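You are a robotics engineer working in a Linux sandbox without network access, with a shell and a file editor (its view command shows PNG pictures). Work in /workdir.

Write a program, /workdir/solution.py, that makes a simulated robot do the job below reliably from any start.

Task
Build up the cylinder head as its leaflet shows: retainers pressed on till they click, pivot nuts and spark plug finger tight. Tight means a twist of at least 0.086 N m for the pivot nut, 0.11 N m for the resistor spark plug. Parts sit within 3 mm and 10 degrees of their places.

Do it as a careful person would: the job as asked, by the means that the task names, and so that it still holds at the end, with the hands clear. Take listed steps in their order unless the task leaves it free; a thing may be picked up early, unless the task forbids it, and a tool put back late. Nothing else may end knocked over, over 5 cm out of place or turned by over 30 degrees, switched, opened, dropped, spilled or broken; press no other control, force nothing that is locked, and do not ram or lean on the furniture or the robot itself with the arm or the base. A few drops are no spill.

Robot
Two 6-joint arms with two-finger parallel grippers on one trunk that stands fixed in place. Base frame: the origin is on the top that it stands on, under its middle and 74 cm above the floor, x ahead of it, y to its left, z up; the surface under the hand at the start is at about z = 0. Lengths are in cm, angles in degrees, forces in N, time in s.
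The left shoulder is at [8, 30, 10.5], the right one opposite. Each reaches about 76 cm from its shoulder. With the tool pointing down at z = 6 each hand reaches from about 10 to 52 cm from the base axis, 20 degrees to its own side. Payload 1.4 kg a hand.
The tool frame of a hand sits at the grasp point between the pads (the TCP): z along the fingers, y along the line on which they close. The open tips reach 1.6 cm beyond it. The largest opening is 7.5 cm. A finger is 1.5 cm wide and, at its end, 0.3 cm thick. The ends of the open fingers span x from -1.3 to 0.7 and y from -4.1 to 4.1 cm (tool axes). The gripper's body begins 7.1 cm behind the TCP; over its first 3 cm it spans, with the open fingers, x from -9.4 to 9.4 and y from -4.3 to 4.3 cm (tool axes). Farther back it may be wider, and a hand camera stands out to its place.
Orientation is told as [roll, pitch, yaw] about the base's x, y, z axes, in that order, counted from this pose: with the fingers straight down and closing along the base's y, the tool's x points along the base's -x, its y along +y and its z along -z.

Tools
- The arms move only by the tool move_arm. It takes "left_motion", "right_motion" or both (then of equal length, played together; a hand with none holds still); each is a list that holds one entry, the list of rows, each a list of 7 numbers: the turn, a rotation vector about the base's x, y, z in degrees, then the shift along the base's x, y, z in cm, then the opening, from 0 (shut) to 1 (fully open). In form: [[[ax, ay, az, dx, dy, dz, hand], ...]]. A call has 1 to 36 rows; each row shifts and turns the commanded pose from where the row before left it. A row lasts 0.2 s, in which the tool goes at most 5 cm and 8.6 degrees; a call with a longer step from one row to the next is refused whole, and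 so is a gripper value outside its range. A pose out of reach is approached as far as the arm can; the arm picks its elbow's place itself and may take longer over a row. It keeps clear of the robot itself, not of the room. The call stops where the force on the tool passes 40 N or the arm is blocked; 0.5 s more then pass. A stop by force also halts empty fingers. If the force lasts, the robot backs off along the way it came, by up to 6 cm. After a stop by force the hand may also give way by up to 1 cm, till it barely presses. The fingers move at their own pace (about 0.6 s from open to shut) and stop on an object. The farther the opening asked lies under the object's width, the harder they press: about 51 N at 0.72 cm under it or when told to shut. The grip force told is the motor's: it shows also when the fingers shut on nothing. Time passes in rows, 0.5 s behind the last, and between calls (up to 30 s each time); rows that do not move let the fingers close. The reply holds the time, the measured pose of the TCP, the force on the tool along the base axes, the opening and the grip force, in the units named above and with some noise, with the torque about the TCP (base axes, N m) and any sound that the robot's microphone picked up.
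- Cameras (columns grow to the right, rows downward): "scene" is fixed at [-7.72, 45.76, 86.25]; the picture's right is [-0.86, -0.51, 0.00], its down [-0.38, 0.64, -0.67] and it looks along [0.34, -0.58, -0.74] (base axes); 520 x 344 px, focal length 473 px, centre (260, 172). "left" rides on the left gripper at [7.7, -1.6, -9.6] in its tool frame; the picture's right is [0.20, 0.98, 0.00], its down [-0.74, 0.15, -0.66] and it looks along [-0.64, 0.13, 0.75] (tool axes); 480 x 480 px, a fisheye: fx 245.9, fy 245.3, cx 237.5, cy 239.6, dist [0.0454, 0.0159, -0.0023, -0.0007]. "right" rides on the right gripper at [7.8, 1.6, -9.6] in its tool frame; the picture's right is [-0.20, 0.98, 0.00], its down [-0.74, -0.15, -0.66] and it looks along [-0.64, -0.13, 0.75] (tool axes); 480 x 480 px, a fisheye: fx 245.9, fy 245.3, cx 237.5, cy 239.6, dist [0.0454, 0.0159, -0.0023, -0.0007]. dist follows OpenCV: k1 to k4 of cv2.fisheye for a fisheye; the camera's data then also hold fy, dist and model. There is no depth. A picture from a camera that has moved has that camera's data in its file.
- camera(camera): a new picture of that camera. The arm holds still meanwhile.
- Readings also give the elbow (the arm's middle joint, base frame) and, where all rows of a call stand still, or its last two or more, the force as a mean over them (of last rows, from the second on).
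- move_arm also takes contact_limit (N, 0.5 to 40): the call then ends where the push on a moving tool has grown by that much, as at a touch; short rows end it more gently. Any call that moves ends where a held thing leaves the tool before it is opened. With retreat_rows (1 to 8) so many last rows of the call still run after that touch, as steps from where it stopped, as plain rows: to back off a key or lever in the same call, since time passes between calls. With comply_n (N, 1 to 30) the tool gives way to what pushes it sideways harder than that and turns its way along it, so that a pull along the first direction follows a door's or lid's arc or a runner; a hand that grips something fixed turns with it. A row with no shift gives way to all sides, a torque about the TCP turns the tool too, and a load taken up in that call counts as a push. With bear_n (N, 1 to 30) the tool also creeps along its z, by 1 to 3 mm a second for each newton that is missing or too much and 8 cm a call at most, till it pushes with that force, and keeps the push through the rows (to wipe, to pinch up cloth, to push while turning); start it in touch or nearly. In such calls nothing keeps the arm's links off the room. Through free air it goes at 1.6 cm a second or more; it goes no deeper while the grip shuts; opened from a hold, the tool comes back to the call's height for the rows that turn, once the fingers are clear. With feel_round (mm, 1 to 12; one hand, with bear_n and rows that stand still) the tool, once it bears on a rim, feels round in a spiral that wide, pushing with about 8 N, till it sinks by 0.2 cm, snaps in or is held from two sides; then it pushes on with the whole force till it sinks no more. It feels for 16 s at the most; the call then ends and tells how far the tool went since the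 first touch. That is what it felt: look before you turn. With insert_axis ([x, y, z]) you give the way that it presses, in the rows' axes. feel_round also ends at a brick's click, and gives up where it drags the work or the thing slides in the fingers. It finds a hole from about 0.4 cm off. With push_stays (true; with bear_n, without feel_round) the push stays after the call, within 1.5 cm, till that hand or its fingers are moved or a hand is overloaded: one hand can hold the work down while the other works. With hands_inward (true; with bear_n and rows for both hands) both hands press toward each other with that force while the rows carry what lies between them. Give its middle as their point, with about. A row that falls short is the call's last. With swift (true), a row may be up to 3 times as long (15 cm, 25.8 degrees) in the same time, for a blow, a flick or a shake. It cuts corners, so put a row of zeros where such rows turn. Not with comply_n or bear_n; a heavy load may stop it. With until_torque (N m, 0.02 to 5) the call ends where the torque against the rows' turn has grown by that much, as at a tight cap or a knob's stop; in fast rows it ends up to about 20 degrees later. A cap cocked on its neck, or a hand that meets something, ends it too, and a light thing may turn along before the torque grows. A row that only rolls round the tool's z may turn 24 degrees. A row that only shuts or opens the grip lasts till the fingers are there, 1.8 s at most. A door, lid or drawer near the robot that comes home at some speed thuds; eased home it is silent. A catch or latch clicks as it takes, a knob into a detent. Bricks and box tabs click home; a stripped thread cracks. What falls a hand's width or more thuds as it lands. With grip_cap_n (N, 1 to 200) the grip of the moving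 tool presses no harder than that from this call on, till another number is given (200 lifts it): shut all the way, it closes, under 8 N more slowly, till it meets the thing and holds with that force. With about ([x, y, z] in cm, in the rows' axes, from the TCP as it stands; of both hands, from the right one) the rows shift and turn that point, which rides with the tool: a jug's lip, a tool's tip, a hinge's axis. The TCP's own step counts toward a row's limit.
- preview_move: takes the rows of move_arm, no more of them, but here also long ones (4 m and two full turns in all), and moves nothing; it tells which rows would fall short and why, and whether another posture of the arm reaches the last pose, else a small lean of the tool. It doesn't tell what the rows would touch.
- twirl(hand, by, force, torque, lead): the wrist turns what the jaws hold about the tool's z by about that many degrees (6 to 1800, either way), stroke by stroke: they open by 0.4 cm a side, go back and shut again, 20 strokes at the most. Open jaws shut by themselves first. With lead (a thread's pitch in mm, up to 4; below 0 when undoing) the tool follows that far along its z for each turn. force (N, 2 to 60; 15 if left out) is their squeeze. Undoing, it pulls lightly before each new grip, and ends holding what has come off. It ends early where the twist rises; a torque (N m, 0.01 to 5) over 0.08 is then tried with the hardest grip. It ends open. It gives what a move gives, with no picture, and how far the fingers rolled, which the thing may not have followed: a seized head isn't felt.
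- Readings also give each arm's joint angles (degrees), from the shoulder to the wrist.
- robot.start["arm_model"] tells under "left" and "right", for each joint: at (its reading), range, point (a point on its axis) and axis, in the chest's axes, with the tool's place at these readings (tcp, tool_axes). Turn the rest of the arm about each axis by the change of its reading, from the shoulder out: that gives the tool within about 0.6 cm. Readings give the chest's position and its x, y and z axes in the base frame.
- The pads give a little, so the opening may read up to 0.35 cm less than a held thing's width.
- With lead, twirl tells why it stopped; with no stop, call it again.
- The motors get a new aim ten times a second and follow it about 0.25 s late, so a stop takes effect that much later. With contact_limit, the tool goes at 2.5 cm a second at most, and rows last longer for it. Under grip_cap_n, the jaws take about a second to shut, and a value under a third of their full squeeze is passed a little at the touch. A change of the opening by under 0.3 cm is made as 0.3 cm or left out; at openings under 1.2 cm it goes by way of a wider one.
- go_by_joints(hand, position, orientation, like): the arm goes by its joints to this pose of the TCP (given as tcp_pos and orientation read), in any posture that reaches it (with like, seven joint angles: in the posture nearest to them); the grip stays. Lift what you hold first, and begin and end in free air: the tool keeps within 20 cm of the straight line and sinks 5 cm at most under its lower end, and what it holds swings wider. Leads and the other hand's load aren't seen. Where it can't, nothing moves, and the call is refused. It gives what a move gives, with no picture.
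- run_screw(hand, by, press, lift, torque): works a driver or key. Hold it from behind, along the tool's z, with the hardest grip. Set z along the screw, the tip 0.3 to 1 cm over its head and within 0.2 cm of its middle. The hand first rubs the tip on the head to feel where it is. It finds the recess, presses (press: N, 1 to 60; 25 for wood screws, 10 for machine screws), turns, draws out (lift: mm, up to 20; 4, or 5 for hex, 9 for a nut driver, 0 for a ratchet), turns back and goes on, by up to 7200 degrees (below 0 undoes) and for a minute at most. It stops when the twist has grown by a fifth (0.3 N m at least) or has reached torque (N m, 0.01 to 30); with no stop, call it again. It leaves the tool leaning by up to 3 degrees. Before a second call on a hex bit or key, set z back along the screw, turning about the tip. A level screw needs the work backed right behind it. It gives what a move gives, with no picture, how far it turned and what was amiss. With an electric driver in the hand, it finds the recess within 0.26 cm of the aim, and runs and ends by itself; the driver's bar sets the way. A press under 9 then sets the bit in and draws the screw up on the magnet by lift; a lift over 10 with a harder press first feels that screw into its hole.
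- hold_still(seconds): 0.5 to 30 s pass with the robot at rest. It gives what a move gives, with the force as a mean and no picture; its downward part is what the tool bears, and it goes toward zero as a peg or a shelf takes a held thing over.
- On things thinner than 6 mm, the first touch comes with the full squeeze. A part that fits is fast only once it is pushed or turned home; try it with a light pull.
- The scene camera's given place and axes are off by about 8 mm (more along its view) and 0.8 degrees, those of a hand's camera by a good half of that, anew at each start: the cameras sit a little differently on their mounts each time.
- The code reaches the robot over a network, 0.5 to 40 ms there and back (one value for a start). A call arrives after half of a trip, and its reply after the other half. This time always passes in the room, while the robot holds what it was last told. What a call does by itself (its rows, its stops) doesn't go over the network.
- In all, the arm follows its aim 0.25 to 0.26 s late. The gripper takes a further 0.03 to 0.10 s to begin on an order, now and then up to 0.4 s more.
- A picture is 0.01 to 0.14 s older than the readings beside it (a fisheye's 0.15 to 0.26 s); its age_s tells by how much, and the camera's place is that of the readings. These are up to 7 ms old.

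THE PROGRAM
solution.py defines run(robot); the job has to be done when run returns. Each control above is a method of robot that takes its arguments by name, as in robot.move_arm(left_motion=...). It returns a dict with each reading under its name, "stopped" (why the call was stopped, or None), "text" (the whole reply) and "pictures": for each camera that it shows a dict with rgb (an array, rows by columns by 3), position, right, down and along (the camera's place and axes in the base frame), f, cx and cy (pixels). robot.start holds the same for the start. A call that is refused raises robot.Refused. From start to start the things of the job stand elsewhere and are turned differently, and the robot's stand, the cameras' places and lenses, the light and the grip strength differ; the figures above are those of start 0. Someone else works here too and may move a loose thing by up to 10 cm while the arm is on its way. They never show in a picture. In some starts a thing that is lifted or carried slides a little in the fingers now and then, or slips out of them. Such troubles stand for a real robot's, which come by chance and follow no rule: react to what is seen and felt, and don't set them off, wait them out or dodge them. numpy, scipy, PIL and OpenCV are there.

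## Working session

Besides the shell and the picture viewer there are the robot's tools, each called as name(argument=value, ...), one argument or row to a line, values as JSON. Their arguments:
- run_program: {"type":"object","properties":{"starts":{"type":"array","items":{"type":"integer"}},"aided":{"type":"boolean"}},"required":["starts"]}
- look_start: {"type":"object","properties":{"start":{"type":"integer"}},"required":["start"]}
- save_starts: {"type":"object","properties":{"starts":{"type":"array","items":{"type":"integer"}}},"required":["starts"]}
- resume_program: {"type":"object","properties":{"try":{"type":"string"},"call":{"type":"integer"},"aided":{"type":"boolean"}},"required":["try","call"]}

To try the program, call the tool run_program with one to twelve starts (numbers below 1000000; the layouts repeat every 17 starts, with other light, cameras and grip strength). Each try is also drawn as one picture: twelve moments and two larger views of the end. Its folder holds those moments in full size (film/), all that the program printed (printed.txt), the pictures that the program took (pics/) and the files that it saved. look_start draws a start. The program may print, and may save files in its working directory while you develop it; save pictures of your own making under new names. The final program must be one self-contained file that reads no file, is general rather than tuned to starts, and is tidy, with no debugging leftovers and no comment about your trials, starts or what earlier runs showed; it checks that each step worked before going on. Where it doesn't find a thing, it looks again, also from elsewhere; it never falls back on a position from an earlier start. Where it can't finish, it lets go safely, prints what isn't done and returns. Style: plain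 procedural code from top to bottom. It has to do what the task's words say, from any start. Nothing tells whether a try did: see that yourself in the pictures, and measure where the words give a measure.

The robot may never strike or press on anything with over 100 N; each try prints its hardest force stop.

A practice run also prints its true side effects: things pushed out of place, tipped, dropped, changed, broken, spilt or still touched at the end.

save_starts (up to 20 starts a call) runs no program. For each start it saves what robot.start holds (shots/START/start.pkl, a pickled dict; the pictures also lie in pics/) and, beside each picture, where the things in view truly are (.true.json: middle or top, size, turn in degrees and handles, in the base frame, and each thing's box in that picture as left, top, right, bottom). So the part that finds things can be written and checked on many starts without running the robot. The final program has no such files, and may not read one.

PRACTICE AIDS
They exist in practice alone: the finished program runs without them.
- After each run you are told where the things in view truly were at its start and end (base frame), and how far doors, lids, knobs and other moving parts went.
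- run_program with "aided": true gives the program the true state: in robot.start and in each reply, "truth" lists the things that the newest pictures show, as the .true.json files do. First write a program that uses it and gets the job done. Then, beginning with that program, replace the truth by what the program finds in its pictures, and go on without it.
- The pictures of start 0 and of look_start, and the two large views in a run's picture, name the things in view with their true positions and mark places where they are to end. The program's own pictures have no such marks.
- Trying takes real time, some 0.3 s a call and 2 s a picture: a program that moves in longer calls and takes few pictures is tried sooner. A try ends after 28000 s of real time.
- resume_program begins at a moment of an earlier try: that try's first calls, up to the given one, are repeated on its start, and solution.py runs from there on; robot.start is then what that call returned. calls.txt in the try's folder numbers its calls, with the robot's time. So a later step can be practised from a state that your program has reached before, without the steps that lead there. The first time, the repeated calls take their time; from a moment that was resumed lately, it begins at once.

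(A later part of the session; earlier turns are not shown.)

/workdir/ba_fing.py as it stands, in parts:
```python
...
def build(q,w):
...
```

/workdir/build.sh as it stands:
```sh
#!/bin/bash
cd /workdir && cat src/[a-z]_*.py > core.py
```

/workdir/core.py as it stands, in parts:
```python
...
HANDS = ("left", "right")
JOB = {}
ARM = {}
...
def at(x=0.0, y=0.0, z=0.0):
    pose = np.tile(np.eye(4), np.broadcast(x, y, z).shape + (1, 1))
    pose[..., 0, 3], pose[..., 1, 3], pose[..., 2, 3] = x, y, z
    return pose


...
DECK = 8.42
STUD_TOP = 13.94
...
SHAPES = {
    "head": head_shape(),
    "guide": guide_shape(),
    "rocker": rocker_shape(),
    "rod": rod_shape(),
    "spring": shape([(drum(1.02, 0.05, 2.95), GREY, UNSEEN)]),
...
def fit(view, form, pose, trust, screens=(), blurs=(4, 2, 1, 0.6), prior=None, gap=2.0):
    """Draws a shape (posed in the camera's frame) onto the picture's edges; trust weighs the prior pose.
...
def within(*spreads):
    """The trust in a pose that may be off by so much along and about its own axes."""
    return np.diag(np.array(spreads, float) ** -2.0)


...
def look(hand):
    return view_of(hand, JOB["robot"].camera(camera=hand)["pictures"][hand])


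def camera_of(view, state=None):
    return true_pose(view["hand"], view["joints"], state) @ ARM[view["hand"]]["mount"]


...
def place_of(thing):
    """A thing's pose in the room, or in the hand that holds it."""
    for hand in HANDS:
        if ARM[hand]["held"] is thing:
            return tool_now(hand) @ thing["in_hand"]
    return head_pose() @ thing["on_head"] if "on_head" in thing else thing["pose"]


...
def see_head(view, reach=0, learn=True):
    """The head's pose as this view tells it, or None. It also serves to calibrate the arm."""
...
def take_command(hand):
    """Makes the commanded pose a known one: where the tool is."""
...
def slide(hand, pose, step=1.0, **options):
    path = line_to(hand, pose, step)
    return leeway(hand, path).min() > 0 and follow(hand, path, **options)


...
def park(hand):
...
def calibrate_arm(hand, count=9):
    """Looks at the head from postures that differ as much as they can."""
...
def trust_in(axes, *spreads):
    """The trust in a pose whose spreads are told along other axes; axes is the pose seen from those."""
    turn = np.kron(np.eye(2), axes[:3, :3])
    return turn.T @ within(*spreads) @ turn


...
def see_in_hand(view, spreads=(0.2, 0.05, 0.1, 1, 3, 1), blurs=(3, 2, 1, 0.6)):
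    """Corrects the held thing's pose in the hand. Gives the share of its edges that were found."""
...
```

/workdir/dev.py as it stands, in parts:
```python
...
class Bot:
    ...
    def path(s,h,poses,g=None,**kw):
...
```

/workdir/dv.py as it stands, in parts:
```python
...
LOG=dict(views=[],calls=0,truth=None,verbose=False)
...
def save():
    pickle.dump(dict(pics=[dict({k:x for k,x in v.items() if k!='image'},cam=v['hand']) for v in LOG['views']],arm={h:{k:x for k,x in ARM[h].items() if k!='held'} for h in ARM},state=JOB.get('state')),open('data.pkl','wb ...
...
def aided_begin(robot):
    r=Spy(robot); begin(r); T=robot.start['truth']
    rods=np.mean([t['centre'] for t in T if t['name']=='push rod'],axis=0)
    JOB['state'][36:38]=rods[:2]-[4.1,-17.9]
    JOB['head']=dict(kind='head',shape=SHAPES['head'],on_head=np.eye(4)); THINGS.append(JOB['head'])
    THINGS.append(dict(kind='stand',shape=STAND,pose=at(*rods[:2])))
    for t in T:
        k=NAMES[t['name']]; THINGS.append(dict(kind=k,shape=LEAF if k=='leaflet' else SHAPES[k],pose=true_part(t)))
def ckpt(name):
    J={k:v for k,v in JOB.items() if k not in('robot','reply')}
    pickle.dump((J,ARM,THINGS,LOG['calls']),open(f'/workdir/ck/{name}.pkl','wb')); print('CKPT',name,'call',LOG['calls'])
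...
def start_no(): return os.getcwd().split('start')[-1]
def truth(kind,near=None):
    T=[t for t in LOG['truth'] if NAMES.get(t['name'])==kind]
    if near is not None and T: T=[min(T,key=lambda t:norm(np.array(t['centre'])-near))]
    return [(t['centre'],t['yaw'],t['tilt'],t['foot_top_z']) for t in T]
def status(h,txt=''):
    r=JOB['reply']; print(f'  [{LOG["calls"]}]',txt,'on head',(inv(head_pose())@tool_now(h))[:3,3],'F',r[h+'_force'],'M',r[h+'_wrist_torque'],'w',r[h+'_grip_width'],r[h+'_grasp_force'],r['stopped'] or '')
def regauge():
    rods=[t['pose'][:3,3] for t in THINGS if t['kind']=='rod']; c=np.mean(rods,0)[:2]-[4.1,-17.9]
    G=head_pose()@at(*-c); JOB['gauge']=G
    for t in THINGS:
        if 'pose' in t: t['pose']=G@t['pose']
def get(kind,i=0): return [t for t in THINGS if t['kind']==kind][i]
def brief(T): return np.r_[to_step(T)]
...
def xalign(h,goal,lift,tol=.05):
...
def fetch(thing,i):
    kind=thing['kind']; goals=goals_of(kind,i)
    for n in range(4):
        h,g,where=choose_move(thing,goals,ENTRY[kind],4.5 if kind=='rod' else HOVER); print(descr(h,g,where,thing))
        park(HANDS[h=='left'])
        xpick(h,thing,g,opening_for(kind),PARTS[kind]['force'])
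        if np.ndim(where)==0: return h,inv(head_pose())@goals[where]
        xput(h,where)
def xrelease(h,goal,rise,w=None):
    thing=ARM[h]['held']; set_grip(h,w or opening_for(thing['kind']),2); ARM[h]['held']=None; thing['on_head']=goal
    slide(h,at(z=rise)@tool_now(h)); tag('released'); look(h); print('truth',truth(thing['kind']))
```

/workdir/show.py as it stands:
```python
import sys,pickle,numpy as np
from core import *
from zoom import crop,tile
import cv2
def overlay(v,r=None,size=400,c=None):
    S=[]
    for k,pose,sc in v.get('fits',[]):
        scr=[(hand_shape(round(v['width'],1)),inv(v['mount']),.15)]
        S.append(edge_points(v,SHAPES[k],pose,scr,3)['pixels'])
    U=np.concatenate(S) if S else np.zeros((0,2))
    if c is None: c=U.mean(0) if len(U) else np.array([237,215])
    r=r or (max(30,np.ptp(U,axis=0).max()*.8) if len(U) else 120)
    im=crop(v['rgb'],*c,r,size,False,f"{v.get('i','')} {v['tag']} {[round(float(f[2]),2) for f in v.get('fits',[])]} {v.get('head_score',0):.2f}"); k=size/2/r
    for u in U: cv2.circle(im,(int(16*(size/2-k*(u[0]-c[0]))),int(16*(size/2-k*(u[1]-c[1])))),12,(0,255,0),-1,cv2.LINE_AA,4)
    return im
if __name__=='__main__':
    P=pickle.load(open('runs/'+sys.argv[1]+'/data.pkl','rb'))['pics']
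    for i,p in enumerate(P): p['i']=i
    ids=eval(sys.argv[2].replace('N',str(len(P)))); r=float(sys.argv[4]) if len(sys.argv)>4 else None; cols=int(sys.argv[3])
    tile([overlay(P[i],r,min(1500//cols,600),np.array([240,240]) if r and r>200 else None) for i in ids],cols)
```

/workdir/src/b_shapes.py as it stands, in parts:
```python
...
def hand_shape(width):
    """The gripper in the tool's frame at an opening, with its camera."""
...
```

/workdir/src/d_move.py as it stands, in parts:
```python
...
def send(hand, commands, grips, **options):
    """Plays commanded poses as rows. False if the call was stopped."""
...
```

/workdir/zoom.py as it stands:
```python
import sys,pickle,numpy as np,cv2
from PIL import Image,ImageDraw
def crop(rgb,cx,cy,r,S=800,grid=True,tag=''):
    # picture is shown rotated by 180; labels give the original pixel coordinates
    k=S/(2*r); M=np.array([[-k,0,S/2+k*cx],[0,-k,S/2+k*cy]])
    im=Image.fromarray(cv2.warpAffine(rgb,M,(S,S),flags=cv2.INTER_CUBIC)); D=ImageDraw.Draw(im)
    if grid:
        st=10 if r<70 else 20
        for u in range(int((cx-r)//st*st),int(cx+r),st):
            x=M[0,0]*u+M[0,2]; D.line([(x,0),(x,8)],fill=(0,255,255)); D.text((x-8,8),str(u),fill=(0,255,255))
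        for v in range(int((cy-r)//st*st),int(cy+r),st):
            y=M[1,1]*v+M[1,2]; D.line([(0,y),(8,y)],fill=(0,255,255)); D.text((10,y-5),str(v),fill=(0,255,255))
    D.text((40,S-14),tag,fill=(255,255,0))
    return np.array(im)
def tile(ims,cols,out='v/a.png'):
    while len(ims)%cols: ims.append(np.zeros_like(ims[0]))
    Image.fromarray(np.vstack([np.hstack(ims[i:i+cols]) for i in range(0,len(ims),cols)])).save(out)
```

resume_program(
  try="012_start1",
  call=80,
  aided=true,
)

```text
start 1: the program ran to its end; ended at 215 s after 22 calls; force stops 0; side effects: none; picture: runs/013_start1/film.png
truly, at the start (base frame, cm): push rod guide middle [26.9, 3.1, 0.8], turned 12.0 degrees; valve spring middle [38.3, 35.2, 1.5], turned 62.0 degrees; push rod middle [41.1, 0.3, 6.1], turned -90.0 degrees; rocker arm middle [27.1, -20.9, 0.9], turned -8.0 degrees; valve spring middle [21.6, 8.5, 1.5], turned 169.0 degrees; push rod middle [41.1, -4.1, 6.1], turned -90.0 degrees; rocker arm middle [49.3, -2.1, 0.9], turned 144.0 degrees; spring retainer middle [39.2, 30.5, 0.5], turned -66.0 degrees; pivot nut middle [46.9, -9.3, 0.8], turned 4.0 degrees; spring retainer middle [47.7, 10.2, 0.5], turned -22.0 degrees; pivot nut middle [36.6, -21.7, 0.8], turned -42.0 degrees; resistor spark plug middle [48.8, 18.3, 0.9], turned -171.0 degrees; cylinder head leaflet middle [65.0, 20.7, 13.3], turned -90.0 degrees
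truly, at the end (base frame, cm): push rod guide middle [36.7, 1.1, 0.8], turned 74.0 degrees; valve spring middle [38.3, 35.2, 1.5], turned 62.0 degrees; push rod middle [41.1, 0.3, 6.1], turned -90.0 degrees; rocker arm middle [27.1, -20.9, 0.9], turned -8.0 degrees; valve spring middle [21.6, 8.5, 1.5], turned 169.0 degrees; push rod middle [41.1, -4.1, 6.1], turned -90.0 degrees; rocker arm middle [49.3, -2.1, 0.9], turned 144.0 degrees; spring retainer middle [39.2, 30.5, 0.5], turned -66.0 degrees; pivot nut middle [46.9, -9.3, 0.8], turned 4.0 degrees; pivot nut middle [36.6, -21.7, 0.8], turned -42.0 degrees; resistor spark plug middle [48.8, 18.3, 0.9], turned -171.0 degrees; cylinder head leaflet middle [65.0, 20.7, 13.3], turned -90.0 degrees
   ! 81 move_arm ['left hand out of reach, approached as far as the arm can: row 1 (row 1: joint 4 at its end (1 is at the shoulder); short by 0.5 cm and 6.0 degrees)']
  [84] start on head [-0.41 -2.44 14.59] F [-6.3, -5.5, 0.1] M [-0.03, -0.02, -0.06] w 0.0 27.9 
     132.5 [-2.18 -2.44 13.03 -5.11  3.8  -1.45]
   ! 85 move_arm ['the left tool went since the first touch: [0.54, -0.42, -0.57]', 'stopped in row 2 (left hand): it sank and bears again, or is held from two sides; the commanded pose is now the measured one']
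  [85] felt on head [ 0.01 -3.08 14.09] F [0.0, -0.2, -0.1] M [-0.01, 0.01, 0.03] w 0.0 28.1 stopped in row 2 (left hand): it sank and bears again, or is held from two sides; the commanded pose is now the measured one
     139.3 [-1.7  -3.12 12.47 -5.64  1.9  -0.5 ]
[([36.7, 1.1, 0.8], 74.0, 0, [0.0, 1.7])]
  [89] start on head [ 0.69 -2.48 14.59] F [-2.4, -6.8, 2.2] M [0.0, 0.03, 0.07] w 0.0 28.1 
     146.1 [-1.03 -2.48 12.99 -5.44  2.19 -1.44]
   ! 90 move_arm ['the left tool went since the first touch: [1.58, 2.73, -4.53]']
  [90] felt on head [ 2.17 -0.   10.05] F [2.4, -1.1, 6.9] M [0.17, 0.23, -0.02] w 0.0 28.1 
     163.2 [ 0.58  0.12  8.34 -0.15 -2.04  0.04]
[([36.7, 1.1, 0.8], 74.0, 0, [0.0, 1.7])]
  [94] start on head [ 1.56 -0.39 14.15] F [0.7, 0.7, 0.8] M [0.01, 0.02, -0.02] w 0.0 28.4 
     169.0 [-0.11 -0.29 12.5  -0.12  0.06  0.19]
   ! 95 move_arm ['the left tool went since the first touch: [0.3, 0.09, -0.01]']
  [95] felt on head [ 2.64 -0.13  9.97] F [-7.2, -3.1, 6.2] M [0.01, 0.02, 0.05] w 0.0 27.8 
     188.9 [ 0.9  -0.06  8.41 -3.55  3.01 -1.34]
[([36.7, 1.1, 0.8], 74.0, 0, [0.0, 1.7])]
  [99] start on head [ 1.86  0.03 14.18] F [1.6, -0.5, 0.7] M [-0.04, 0.04, -0.01] w 0.0 28.5 
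     194.7 [ 0.2   0.14 12.52  0.07 -0.03  0.04]
   ! 100 move_arm ['the left tool went since the first touch: [0.43, -0.22, -0.01]']
  [100] felt on head [ 2.55 -0.25  9.99] F [-4.6, 1.7, 6.2] M [0.04, 0.09, 0.09] w 0.0 28.4 
     214.6 [ 0.82 -0.02  8.41  1.98  2.43 -1.16]
[([36.7, 1.1, 0.8], 74.0, 0, [0.0, 1.7])]
```

```bash
cd /workdir && head -5 runs/012_start1/calls.txt | cut -c1-200; sed -n '38,46p;76,84p' runs/012_start1/calls.txt | cut -c1-200; tail -3 runs/010_start1/calls.txt | cut -c1-200; head -3 runs/013_start1/calls.txt | cut -c1-250;  sed -n '78,86p' runs/013_start1/calls.txt | cut -c1-250
```

```text
1 0.8 s go_by_joints
2 1.5 s go_by_joints
3 3.6 s move_arm
4 5.8 s move_arm
5 8.9 s move_arm
38 66.4 s move_arm
39 66.4 s camera
40 69.9 s move_arm
41 69.9 s camera
42 76.6 s move_arm
43 81.1 s move_arm
44 81.1 s camera
45 82.3 s move_arm
46 82.3 s camera
76 136.1 s move_arm
77 136.1 s camera
78 138.3 s move_arm
79 140.4 s move_arm
80 140.5 s camera
81 142.1 s move_arm
82 142.1 s camera
83 143.2 s move_arm
84 143.2 s camera
40 69.9 s move_arm
41 69.9 s camera
42 76.6 s move_arm
1 0.8 s go_by_joints
2 1.5 s go_by_joints
3 3.6 s move_arm
78 119.0 s move_arm
79 119.8 s move_arm
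80 119.8 s camera
81 120.5 s move_arm
82 121.2 s go_by_joints
83 129.0 s move_arm
84 132.5 s move_arm
85 139.3 s move_arm
86 140.0 s go_by_joints
```

```bash
cd /workdir && paste <(head -82 runs/012_start1/calls.txt) <(head -82 runs/013_start1/calls.txt) | sed -n '1,4p;36,82p'; ls runs/012_start1 runs/013_start1
```

```text
1 0.8 s go_by_joints	1 0.8 s go_by_joints
2 1.5 s go_by_joints	2 1.5 s go_by_joints
3 3.6 s move_arm	3 3.6 s move_arm
4 5.8 s move_arm	4 5.8 s move_arm
36 64.1 s move_arm	36 64.1 s move_arm
37 64.1 s camera	37 64.1 s camera
38 66.4 s move_arm	38 66.4 s move_arm
39 66.4 s camera	39 66.4 s camera
40 69.9 s move_arm	40 69.9 s move_arm
41 69.9 s camera	41 69.9 s camera
42 76.6 s move_arm	42 76.6 s move_arm
43 81.1 s move_arm	43 81.1 s move_arm
44 81.1 s camera	44 81.1 s camera
45 82.3 s move_arm	45 82.3 s move_arm
46 82.3 s camera	46 82.3 s camera
47 84.5 s move_arm	47 84.5 s move_arm
48 86.7 s move_arm	48 86.7 s move_arm
49 88.2 s move_arm	49 88.2 s move_arm
50 88.2 s camera	50 88.2 s camera
51 90.2 s move_arm	51 90.2 s move_arm
52 91.7 s move_arm	52 91.7 s move_arm
53 91.7 s camera	53 91.7 s camera
54 99.7 s move_arm	54 94.6 s move_arm
55 101.8 s move_arm	55 96.7 s move_arm
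56 103.5 s move_arm	56 98.4 s move_arm
57 105.0 s move_arm	57 99.9 s move_arm
58 105.0 s camera	58 100.0 s camera
59 110.9 s move_arm	59 103.6 s move_arm
60 110.9 s camera	60 103.7 s camera
61 112.1 s move_arm	61 104.8 s move_arm
62 112.2 s camera	62 104.9 s camera
63 114.3 s move_arm	63 105.9 s move_arm
64 116.5 s move_arm	64 106.6 s move_arm
65 118.0 s move_arm	65 108.1 s move_arm
66 118.0 s camera	66 108.1 s camera
67 120.0 s move_arm	67 112.1 s move_arm
68 121.5 s move_arm	68 113.3 s move_arm
69 121.5 s camera	69 113.3 s camera
70 125.2 s move_arm	70 114.1 s move_arm
71 125.2 s camera	71 114.1 s camera
72 127.6 s move_arm	72 115.3 s move_arm
73 129.7 s move_arm	73 116.1 s move_arm
74 131.9 s move_arm	74 116.8 s move_arm
75 134.0 s move_arm	75 117.5 s move_arm
76 136.1 s move_arm	76 118.2 s move_arm
77 136.1 s camera	77 118.2 s camera
78 138.3 s move_arm	78 119.0 s move_arm
79 140.4 s move_arm	79 119.8 s move_arm
80 140.5 s camera	80 119.8 s camera
81 142.1 s move_arm	81 120.5 s move_arm
82 142.1 s camera	82 121.2 s go_by_joints
runs/012_start1:
calls.txt
data.pkl
film
film.png
pics
printed.txt
solution.py

runs/013_start1:
calls.txt
data.pkl
film
film.png
pics
printed.txt
solution.py
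```

View /workdir/runs/013_start1/film.png

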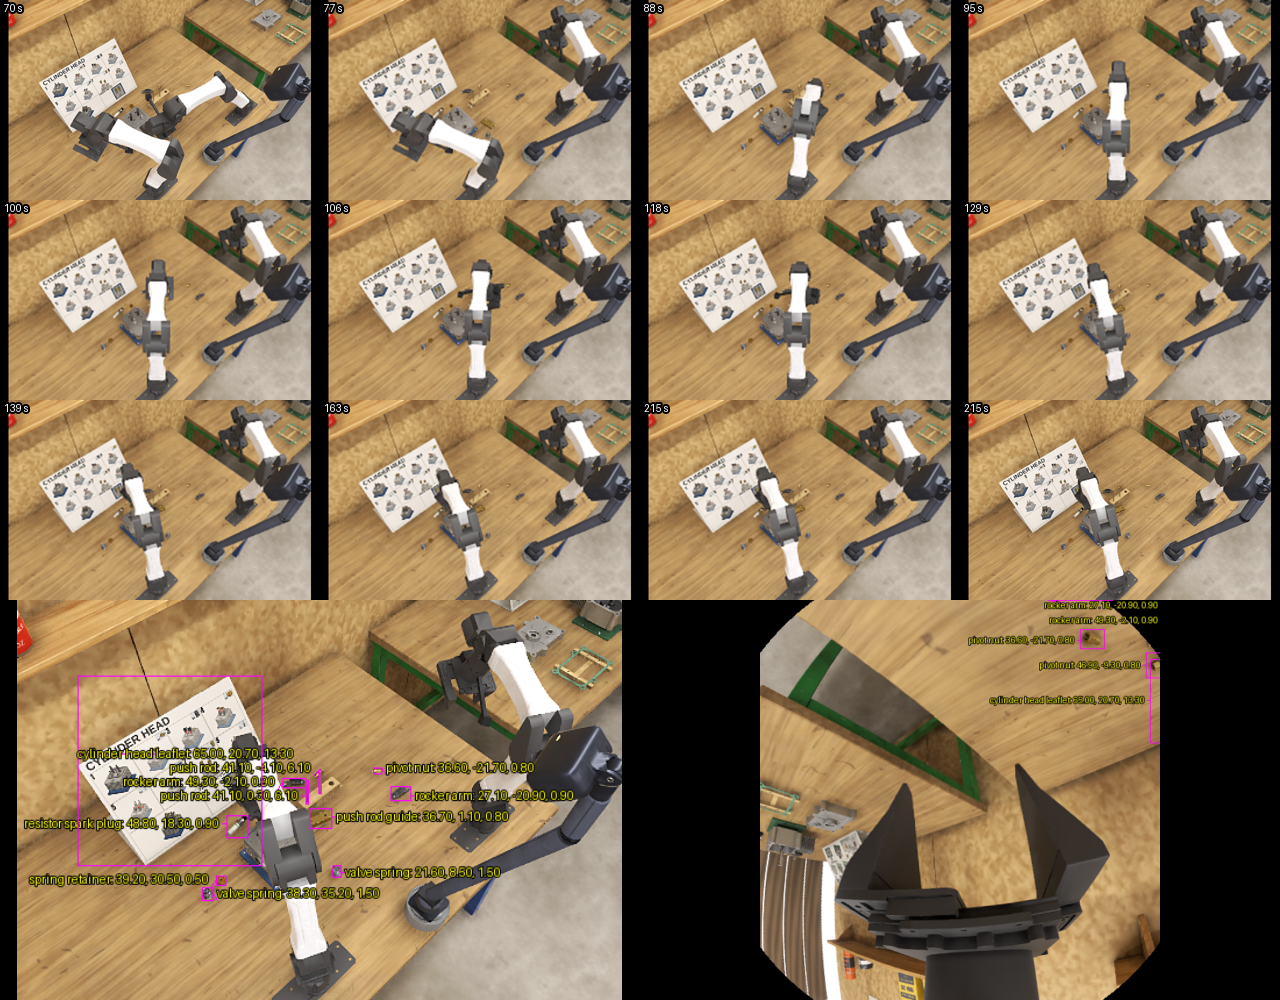

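```bash
cd /workdir
cat >> dv.py <<'EOF'
def xstart(robot):
    aided_begin(robot)
    for h in HANDS: park(h)
    for h in HANDS:
        V=calibrate_arm(h,6); print(h,np.array([v['head_score'] for v in V])); park(h)
    regauge()
EOF
cat > solution.py <<'EOF'
import sys; sys.path.insert(0,'/workdir')
from dv import *
def run(robot):
    xstart(robot); G=get('guide')
    def rep(t): status(h,t); print('    ',JOB['reply']['time_s'],brief(inv(H)@place_of(G)))
    try:
        h,goal=fetch(G,0)
        H=xalign(h,goal,STUD_TOP-DECK+.3); JOB['H']=H; ckpt(start_no()+'_guide_over')
        for dx,dy in ((-.2,0),(.2,.1),(0,-.2),(.15,.15)):
            slide(h,H@at(z=13.0)@inv(G['in_hand']),.3)
            slide(h,H@at(dx,dy,12.6)@inv(G['in_hand']),.3); rep('start')
            JOB['reply']=JOB['robot'].move_arm(**{h+'_motion':[[[0,0,0,0,0,0,0]]*2]},bear_n=5,feel_round=4,insert_axis=[0,0,-1]); rep('felt')
            take_command(h); look(h); print(truth('guide'))
    finally: save()
EOF
```

```text
(no output)
```

run_program(
  starts=[1,2],
  aided=true,
)

```text
start 1: the program crashed; ended at 76 s after 42 calls; force stops 0; side effects: none; picture: runs/014_start1/film.png
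truly, at the start (base frame, cm): push rod guide middle [26.9, 3.1, 0.8], turned 12.0 degrees; valve spring middle [38.3, 35.2, 1.5], turned 62.0 degrees; push rod middle [41.1, 0.3, 6.1], turned -90.0 degrees; rocker arm middle [27.1, -20.9, 0.9], turned -8.0 degrees; valve spring middle [21.6, 8.5, 1.5], turned 169.0 degrees; push rod middle [41.1, -4.1, 6.1], turned -90.0 degrees; rocker arm middle [49.3, -2.1, 0.9], turned 144.0 degrees; spring retainer middle [39.2, 30.5, 0.5], turned -66.0 degrees; pivot nut middle [46.9, -9.3, 0.8], turned 4.0 degrees; spring retainer middle [47.7, 10.2, 0.5], turned -22.0 degrees; pivot nut middle [36.6, -21.7, 0.8], turned -42.0 degrees; resistor spark plug middle [48.8, 18.3, 0.9], turned -171.0 degrees; cylinder head leaflet middle [65.0, 20.7, 13.3], turned -90.0 degrees
truly, at the end (base frame, cm): push rod guide middle [32.6, 3.3, 0.8], turned 4.0 degrees; valve spring middle [38.3, 35.2, 1.5], turned 62.0 degrees; push rod middle [41.1, 0.3, 6.1], turned -90.0 degrees; rocker arm middle [27.1, -20.9, 0.9], turned -8.0 degrees; valve spring middle [21.6, 8.5, 1.5], turned 169.0 degrees; push rod middle [41.1, -4.1, 6.1], turned -90.0 degrees; rocker arm middle [49.3, -2.1, 0.9], turned 144.0 degrees; spring retainer middle [39.2, 30.5, 0.5], turned -66.0 degrees; pivot nut middle [46.9, -9.3, 0.8], turned 4.0 degrees; spring retainer middle [47.7, 10.2, 0.5], turned -22.0 degrees; pivot nut middle [36.6, -21.7, 0.8], turned -42.0 degrees; resistor spark plug middle [48.8, 18.3, 0.9], turned -171.0 degrees; cylinder head leaflet middle [65.0, 20.7, 13.3], turned -90.0 degrees
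left [0.75 0.77 0.77 0.79 0.77 0.73]
right [0.69 0.71 0.72 0.72 0.7  0.73]
left lean@pick 0 lean in part 0 -> [28. 45.  0.]
  seen 0.7830646316575611
  seen 0.8084864712525385 settle [ 0.03  0.02 -0.07]
  seen 0.8066674441432263 off [ 0.11 -0.17  0.    0.19  0.08 -0.07]
  [39] closed on head [-10.52 -12.3    1.63] F [1.4, -1.1, 3.1] M [-0.06, -0.06, 0.03] w 6.57 33.8 
  in hand 0.8213255943173187 [-0.11  0.07  0.06] [ 0.02  0.   -0.06]
   ! 42 move_arm ['heard: thud', 'stopped in row 6 (left hand): the held thing left the tool; the commanded pose is now the measured one']
Traceback (most recent call last):
  File "solution.py", line 7, in run
    h,goal=fetch(G,0)
           ~~~~~^^^^^
  File "/workdir/dv.py", line 119, in fetch
    xput(h,where)
    ~~~~^^^^^^^^^
  File "/workdir/dv.py", line 108, in xput
    assert travel(h,at(z=3)@pose@inv(thing['in_hand'])),'no way'
           ~~~~~~^^^^^^^^^^^^^^^^^^^^^^^^^^^^^^^^^^^^^^
AssertionError: no way

start 2: the program ran to its end; ended at 165 s after 73 calls; force stops 0; side effects: ch guide is still touched; picture: runs/014_start2/film.png
truly, at the start (base frame, cm): push rod guide middle [19.4, 1.0, 0.8], turned -97.0 degrees; valve spring middle [41.3, 31.9, 1.5], turned -130.0 degrees; push rod middle [41.1, -9.7, 6.1], turned -90.0 degrees; rocker arm middle [54.4, -15.9, 0.9], turned -11.0 degrees; valve spring middle [47.4, 3.1, 1.5], turned -11.0 degrees; push rod middle [41.1, -14.1, 6.1], turned -90.0 degrees; rocker arm middle [22.3, 16.6, 0.9], turned -42.0 degrees; spring retainer middle [34.7, 20.8, 0.5], turned -170.0 degrees; pivot nut middle [36.6, -4.4, 0.8], turned 9.0 degrees; spring retainer middle [41.1, 18.3, 0.5], turned 123.0 degrees; pivot nut middle [49.6, -4.2, 0.8], turned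 124.0 degrees; resistor spark plug middle [24.2, -3.5, 0.9], turned 33.0 degrees; cylinder head leaflet middle [65.4, 13.9, 13.3], turned -82.0 degrees
truly, at the end (base frame, cm): push rod guide middle [38.1, 6.0, 9.4], turned -90.0 degrees; valve spring middle [41.3, 31.9, 1.5], turned -130.0 degrees; push rod middle [41.1, -9.7, 6.1], turned -90.0 degrees; rocker arm middle [54.4, -15.9, 0.9], turned -11.0 degrees; push rod middle [41.1, -14.1, 6.1], turned -90.0 degrees; rocker arm middle [22.3, 16.6, 0.9], turned -42.0 degrees; spring retainer middle [34.7, 20.8, 0.5], turned -170.0 degrees; pivot nut middle [36.6, -4.4, 0.8], turned 9.0 degrees; spring retainer middle [41.1, 18.3, 0.5], turned 123.0 degrees; pivot nut middle [49.6, -4.2, 0.8], turned 124.0 degrees; resistor spark plug middle [24.2, -3.5, 0.9], turned 33.0 degrees; cylinder head leaflet middle [65.4, 13.9, 13.3], turned -82.0 degrees
7 -0.31 -0.06]
  settle [ 0.1   0.09 -0.11]
  head 0.7600688141988343 hand 0.7909466949204564 [ 0.02  0.   -0.04] part on head [-0.01  0.11  5.89 -0.18  0.57  0.16]
  settle [-0.01 -0.03 -0.05]
  head 0.7610696464732342 hand 0.791528378547969 [-0.01 -0.    0.01] part on head [ 0.02  0.    5.89 -0.09  0.36  0.11]
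CKPT 2_guide_over call 53
  [55] start on head [ 1.28 -0.05 14.18] F [1.6, -2.5, 0.7] M [0.02, 0.04, -0.01] w 6.58 31.5 
     95.2 [-0.17  0.01 12.42  0.38  0.35  0.08]
   ! 56 move_arm ['the left tool went since the first touch: [0.33, 0.0, -3.95]', 'stopped in row 2 (left hand): it sank and bears again, or is held from two sides; the commanded pose is now the measured one']
  [56] felt on head [ 1.75  0.06 10.21] F [-0.2, 0.5, 0.0] M [-0.02, 0.01, 0.01] w 6.58 31.5 stopped in row 2 (left hand): it sank and bears again, or is held from two sides; the commanded pose is now the measured one
     105.2 [ 0.3   0.14  8.46  0.47  0.77 -0.07]
[([38.1, 6.0, 9.4], -90.0, 1, [8.5, 10.3])]
  [60] start on head [ 1.58  0.21 14.15] F [0.9, -0.5, 0.3] M [0.01, -0.01, 0.04] w 6.58 31.2 
     111.1 [ 0.13  0.26 12.38  0.19  0.36  0.21]
   ! 61 move_arm ['the left tool went since the first touch: [0.01, -0.02, 0.05]']
  [61] felt on head [ 1.73  0.15 10.18] F [-0.3, -1.4, 6.2] M [0.26, 0.14, 0.07] w 6.58 31.6 
     130.7 [ 0.36  0.18  8.36 -1.11 -1.64 -0.04]
[([38.1, 6.0, 9.4], -90.0, 1, [8.5, 10.3])]
  [65] start on head [ 1.41 -0.3  14.41] F [0.3, -0.2, -0.4] M [-0.02, 0.04, -0.04] w 6.58 31.7 
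     136.4 [-0.03 -0.25 12.64 -0.08 -0.04 -0.2 ]
   ! 66 move_arm ['the left tool went since the first touch: [-0.02, 0.03, 0.1]']
  [66] felt on head [ 1.48 -0.34 14.17] F [1.8, -0.7, 6.9] M [0.21, 0.13, -0.01] w 6.58 31.2 
     153.7 [ 0.14 -0.31 12.31 -0.51 -3.18  0.32]
[([38.1, 5.8, 13.4], -90.0, 2, [12.5, 14.3])]
  [70] start on head [ 1.55  0.18 14.14] F [1.3, -2.1, 1.9] M [0.01, 0.05, 0.05] w 6.58 31.8 
     156.8 [ 0.1   0.23 12.37  0.19  0.47  0.02]
   ! 71 move_arm ['the left tool went since the first touch: [0.19, -0.03, -3.9]', 'stopped in row 2 (left hand): it sank and bears again, or is held from two sides; the commanded pose is now the measured one']
  [71] felt on head [ 1.74  0.08 10.23] F [0.4, 0.3, -0.2] M [0.04, 0.02, -0.04] w 6.58 31.8 stopped in row 2 (left hand): it sank and bears again, or is held from two sides; the commanded pose is now the measured one
     163.7 [ 0.3   0.13  8.47 -0.38  0.58 -0.18]
[([38.1, 6.0, 9.4], -90.0, 2, [8.5, 10.4])]
```

```bash
cd /workdir && cat >> dv.py <<'EOF'
def load_run(run):
    D=pickle.load(open(f'/workdir/runs/{run}/data.pkl','rb')); ARM.update(D['arm']); JOB['state']=D['state']
    for h in ARM: ARM[h]['held']=None
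    for p in D['pics']: p['image']=p['rgb'].astype(np.float32)
    return D['pics']
EOF
cat > t1.py <<'EOF'
from dv import *
P=load_run('014_start2'); import pickle
J,A,T,n=pickle.load(open('ck/2_guide_over.pkl','rb')); I=A['left']['held']['in_hand']; M=A['left']['mount']
for v in P[-7:]:
    cam=camera_of(v); scr=[(hand_shape(6.6),inv(M),.15)]
    G,s,_=fit(v,SHAPES['guide'],inv(M)@I,trust_in(I,.2,.05,.1,1,3,1),scr,(3,2,1,.6),gap=1.5)
    H,s2,_=fit(v,SHAPES['head'],inv(cam)@J['H'],within(.7,.7,.7,1,1,1),scr+[(SHAPES['guide'],G,.1)],(5,3,2,1,.6))
    print(v['call'],round(s,2),round(s2,2),'seen',brief(inv(H)@G),'read',brief(inv(J['H'])@cam@inv(M)@I),'inhand',brief(inv(I)@M@G))
    v['fits']=[('guide',G,s),('head',H,s2)]
from show import *
tile([overlay(v,110,500,np.array([225,180])) for v in P[-6:]],3)
EOF
python3 t1.py
```

```text
43 0.77 0.75 seen [ 0.06 -0.16 15.42  0.55 -0.39  0.02] read [ 0.14  0.02 15.41  0.47  0.26  0.21] inhand [ 0.03  0.   -0.04  0.13 -0.55  0.05]
49 0.79 0.76 seen [-0.01  0.11 14.31 -0.15  0.59  0.16] read [-0.01  0.08 14.33 -0.1   0.76  0.12] inhand [-0.02  0.    0.   -0.02 -0.15 -0.04]
53 0.79 0.76 seen [ 0.02  0.   14.31 -0.08  0.4   0.14] read [ 0.02  0.   14.31 -0.09  0.36  0.11] inhand [-0.   -0.    0.    0.01  0.01  0.02]
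58 0.54 0.62 seen [ 0.08  0.02  8.51  0.18  1.39 -0.09] read [ 0.28  0.11  8.46  0.48  0.77 -0.17] inhand [-0.05  0.02  0.05 -0.02  0.66  0.24]
63 0.54 0.63 seen [ 0.11  0.03  8.51 -1.47 -0.8  -0.19] read [ 0.33  0.1   8.41 -1.1  -1.75 -0.04] inhand [-0.06  0.02  0.07 -0.1   1.05  0.07]
68 0.74 0.7 seen [ 0.07 -0.26 12.43 -0.22 -2.65  0.58] read [ 0.17 -0.26 12.4  -0.41 -3.38  0.35] inhand [-0.07 -0.    0.06  0.19  0.64  0.19]
73 0.55 0.62 seen [ 0.11  0.04  8.54 -0.31  1.52 -0.01] read [ 0.29  0.11  8.47 -0.38  0.58 -0.18] inhand [-0.04  0.01  0.06  0.37  1.06  0.33]
```

View /workdir/v/a.png

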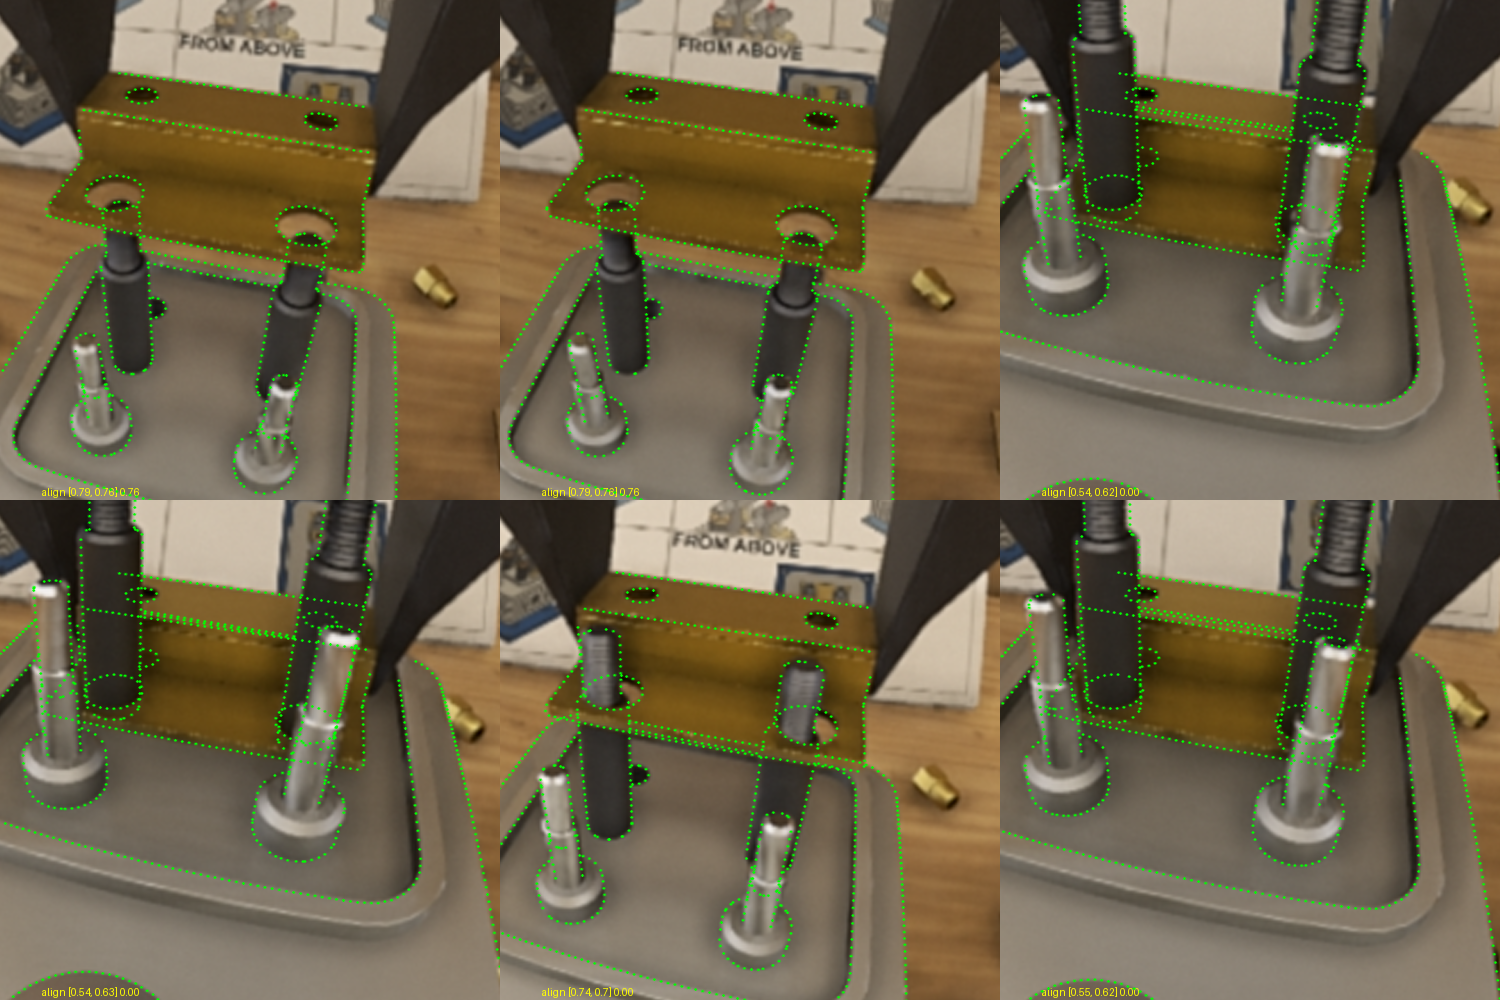

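```bash
cd /workdir && cat >> dv.py <<'EOF'
def where(h,goal,pic=True,reach=0):
    thing=ARM[h]['held']
    if pic:
        v=look(h); H=see_head(v,reach,False); s=see_in_hand(v)
        if H is not None: JOB['H']=H; v['fits'].append(('head',inv(camera_of(v))@H,v['head_score']))
    e=inv(JOB['H'])@place_of(thing); r=JOB['reply']
    print(f'  [{LOG["calls"]}] part',(e-goal)[:3,3],'z',e[2,3].round(2),'tilt',e[:2,2]*57.3,'F',r[h+'_force'],'w',r[h+'_grip_width'],(round(v['head_score'],2),round(s,2)) if pic else '')
    return e
def wiggle(h,r0,r1,turns=3):
    c=ARM[h]['command']; t=np.linspace(0,1,33); a=2*np.pi*turns*t; r=r0+(r1-r0)*t
    C=list(at(r*np.cos(a),r*np.sin(a),0)@c)+[c,c]
    return send(h,C,[ARM[h]['grip']]*len(C))
def xdown(h,goal,z,step=.3):
    thing=ARM[h]['held']; return slide(h,JOB['H']@at(z=z-goal[2,3])@goal@inv(thing['in_hand']),step)
def xseek(h,goal,zc,press=.8):
    xdown(h,goal,zc-press); e=where(h,goal)
    for k in range(5):
        if e[2,3]<zc-.25: return True
        wiggle(h,.3,.7+.1*k); e=where(h,goal)
        if e[2,3]>zc-.25: xdown(h,goal,zc+.3); xdown(h,goal,zc-press); e=where(h,goal)
    return e[2,3]<zc-.25
def xover(h,goal,z):
    JOB['H']=xalign(h,goal,z-goal[2,3],.07)
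EOF
cat > solution.py <<'EOF'
import sys; sys.path.insert(0,'/workdir')
from dv import *
def run(robot):
    xstart(robot); n=start_no()
    try:
        h,goal=fetch(get('guide'),0); xover(h,goal,14.3); xdown(h,goal,12.9); where(h,goal)
        print(xseek(h,goal,12.35)); xdown(h,goal,8.0,.5); where(h,goal); xrelease(h,goal,7,7.4); ckpt(n+'_guide')
        for i in (0,1):
            h,goal=fetch(get('spring',i),i); xover(h,goal,12.7); xdown(h,goal,9.6,.5); where(h,goal)
            print(xseek(h,goal,9.1)); xdown(h,goal,8.0,.5); where(h,goal); xrelease(h,goal,4); ckpt(n+f'_spring{i}')
        h,goal=fetch(get('retainer',0),0); xover(h,goal,12.7); ckpt(n+'_ret_over')
        print(xseek(h,goal,12.3))
        for z in (11,10,9,8,7): xdown(h,goal,z,.5); where(h,goal); print(truth('retainer'),truth('spring'))
    finally: save()
EOF
```

```text
(no output)
```

run_program(
  starts=[2],
  aided=true,
)

```text
start 2: the program ran to its end; ended at 228 s after 152 calls; force stops 0; side effects: ch spring0 is still touched; ch retainer0 is still touched; picture: runs/015_start2/film.png
truly, at the start (base frame, cm): push rod guide middle [19.4, 1.0, 0.8], turned -97.0 degrees; valve spring middle [41.3, 31.9, 1.5], turned -130.0 degrees; push rod middle [41.1, -9.7, 6.1], turned -90.0 degrees; rocker arm middle [54.4, -15.9, 0.9], turned -11.0 degrees; valve spring middle [47.4, 3.1, 1.5], turned -11.0 degrees; push rod middle [41.1, -14.1, 6.1], turned -90.0 degrees; rocker arm middle [22.3, 16.6, 0.9], turned -42.0 degrees; spring retainer middle [34.7, 20.8, 0.5], turned -170.0 degrees; pivot nut middle [36.6, -4.4, 0.8], turned 9.0 degrees; spring retainer middle [41.1, 18.3, 0.5], turned 123.0 degrees; pivot nut middle [49.6, -4.2, 0.8], turned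 124.0 degrees; resistor spark plug middle [24.2, -3.5, 0.9], turned 33.0 degrees; cylinder head leaflet middle [65.4, 13.9, 13.3], turned -82.0 degrees
truly, at the end (base frame, cm): push rod guide middle [38.1, 6.0, 9.3], turned -90.0 degrees; valve spring middle [34.4, 3.9, 10.0], turned -130.0 degrees; push rod middle [41.1, -9.7, 6.1], turned -90.0 degrees; rocker arm middle [54.4, -15.9, 0.9], turned -11.0 degrees; valve spring middle [34.5, 8.1, 10.0], turned 66.0 degrees; push rod middle [41.1, -14.1, 6.1], turned -90.0 degrees; rocker arm middle [22.3, 16.6, 0.9], turned -42.0 degrees; spring retainer middle [33.8, 4.1, 12.4], turned -152.0 degrees; pivot nut middle [36.6, -4.4, 0.8], turned 9.0 degrees; spring retainer middle [41.1, 18.3, 0.5], turned 123.0 degrees; pivot nut middle [49.6, -4.2, 0.8], turned 124.0 degrees; resistor spark plug middle [24.2, -3.5, 0.9], turned 33.0 degrees; cylinder head leaflet middle [65.4, 13.9, 13.3], turned -82.0 degrees
1, 10.0], 66.0, 0, [8.5, 11.5])]
CKPT 2_spring1 call 119
left lean@pick 15 lean in part 15 -> goal0
  seen 0.7916387186010785
  seen 0.8131650181207518 settle [-0.    0.01 -0.07]
  seen 0.7433530367835567 off [ 0.09  0.19 -0.24  0.15  0.27  0.1 ]
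  [127] closed on head [-2.18 15.18  1.64] F [0.3, 1.2, 3.8] M [-0.01, 0.03, 0.0] w 1.94 29.3 
  in hand 0.7937619515732529 [ 0.13 -0.88 -0.04] [-0.1   0.06 -0.01]
  head 0.8026507160633894 hand 0.8085174547487028 [-0.02 -0.03  0.02] part on head [-0.02 -0.08  2.76  0.35  0.34 -0.12]
  settle [ 0.03 -0.03 -0.1 ]
  head 0.7912055140408581 hand 0.7896104774457464 [-0.05 -0.    0.04] part on head [ 0.06  0.05  1.71  1.12  1.68 -0.  ]
  settle [-0.01 -0.04  0.09]
  head 0.7935153011993388 hand 0.7840288188251414 [-0.04 -0.    0.05] part on head [ 0.06  0.02  1.58  0.05  0.04 -0.11]
CKPT 2_ret_over call 140
  [142] part [-0.05  0.08  1.01] z 12.01 tilt [-0.53  0.07] F [2.5, -1.6, 4.0] w 1.94 (np.float64(0.8), np.float64(0.79))
True
  [144] part [-0.04  0.09  1.01] z 12.01 tilt [-0.17 -0.03] F [-2.1, 1.5, 5.7] w 1.94 (np.float64(0.79), np.float64(0.76))
[([34.0, 4.1, 12.9], -173.0, 2, [12.4, 13.4]), ([41.1, 18.3, 0.5], 123.0, 0, [0.0, 0.9])] [([34.4, 3.9, 10.0], -130.0, 0, [8.5, 11.5]), ([34.5, 8.1, 10.0], 66.0, 0, [8.5, 11.5])]
  [146] part [-0.05  0.11  1.01] z 12.01 tilt [-1.08  1.  ] F [-1.3, 0.8, 11.6] w 1.94 (np.float64(0.79), np.float64(0.79))
[([34.0, 4.1, 12.9], -173.0, 4, [12.4, 13.5]), ([41.1, 18.3, 0.5], 123.0, 0, [0.0, 0.9])] [([34.4, 3.9, 10.0], -130.0, 0, [8.5, 11.5]), ([34.5, 8.1, 10.0], 66.0, 0, [8.5, 11.5])]
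  [148] part [-0.03  0.1   0.95] z 11.95 tilt [-6.61  3.27] F [-1.8, 0.6, 15.0] w 1.94 (np.float64(0.77), np.float64(0.73))
[([33.9, 4.1, 12.9], -172.0, 10, [12.1, 13.6]), ([41.1, 18.3, 0.5], 123.0, 0, [0.0, 0.9])] [([34.4, 3.9, 10.0], -130.0, 0, [8.5, 11.5]), ([34.5, 8.1, 10.0], 66.0, 0, [8.5, 11.5])]
  [150] part [-0.04  0.11  0.95] z 11.95 tilt [-5.2   2.88] F [-2.8, 3.5, 14.1] w 1.94 (np.float64(0.79), np.float64(0.71))
[([33.9, 4.1, 12.9], -172.0, 7, [12.2, 13.5]), ([41.1, 18.3, 0.5], 123.0, 0, [0.0, 0.9])] [([34.4, 3.9, 10.0], -130.0, 0, [8.5, 11.5]), ([34.5, 8.1, 10.0], 66.0, 0, [8.5, 11.5])]
  [152] part [-0.18  0.13  0.57] z 11.57 tilt [-0.59  3.06] F [-2.2, 2.7, 22.8] w 2.04 (np.float64(0.78), np.float64(0.58))
[([33.8, 4.1, 12.4], -152.0, 61, [10.9, 13.9]), ([41.1, 18.3, 0.5], 123.0, 0, [0.0, 0.9])] [([34.4, 3.9, 10.0], -131.0, 0, [8.5, 11.5]), ([34.5, 8.1, 10.0], 66.0, 0, [8.5, 11.5])]
```

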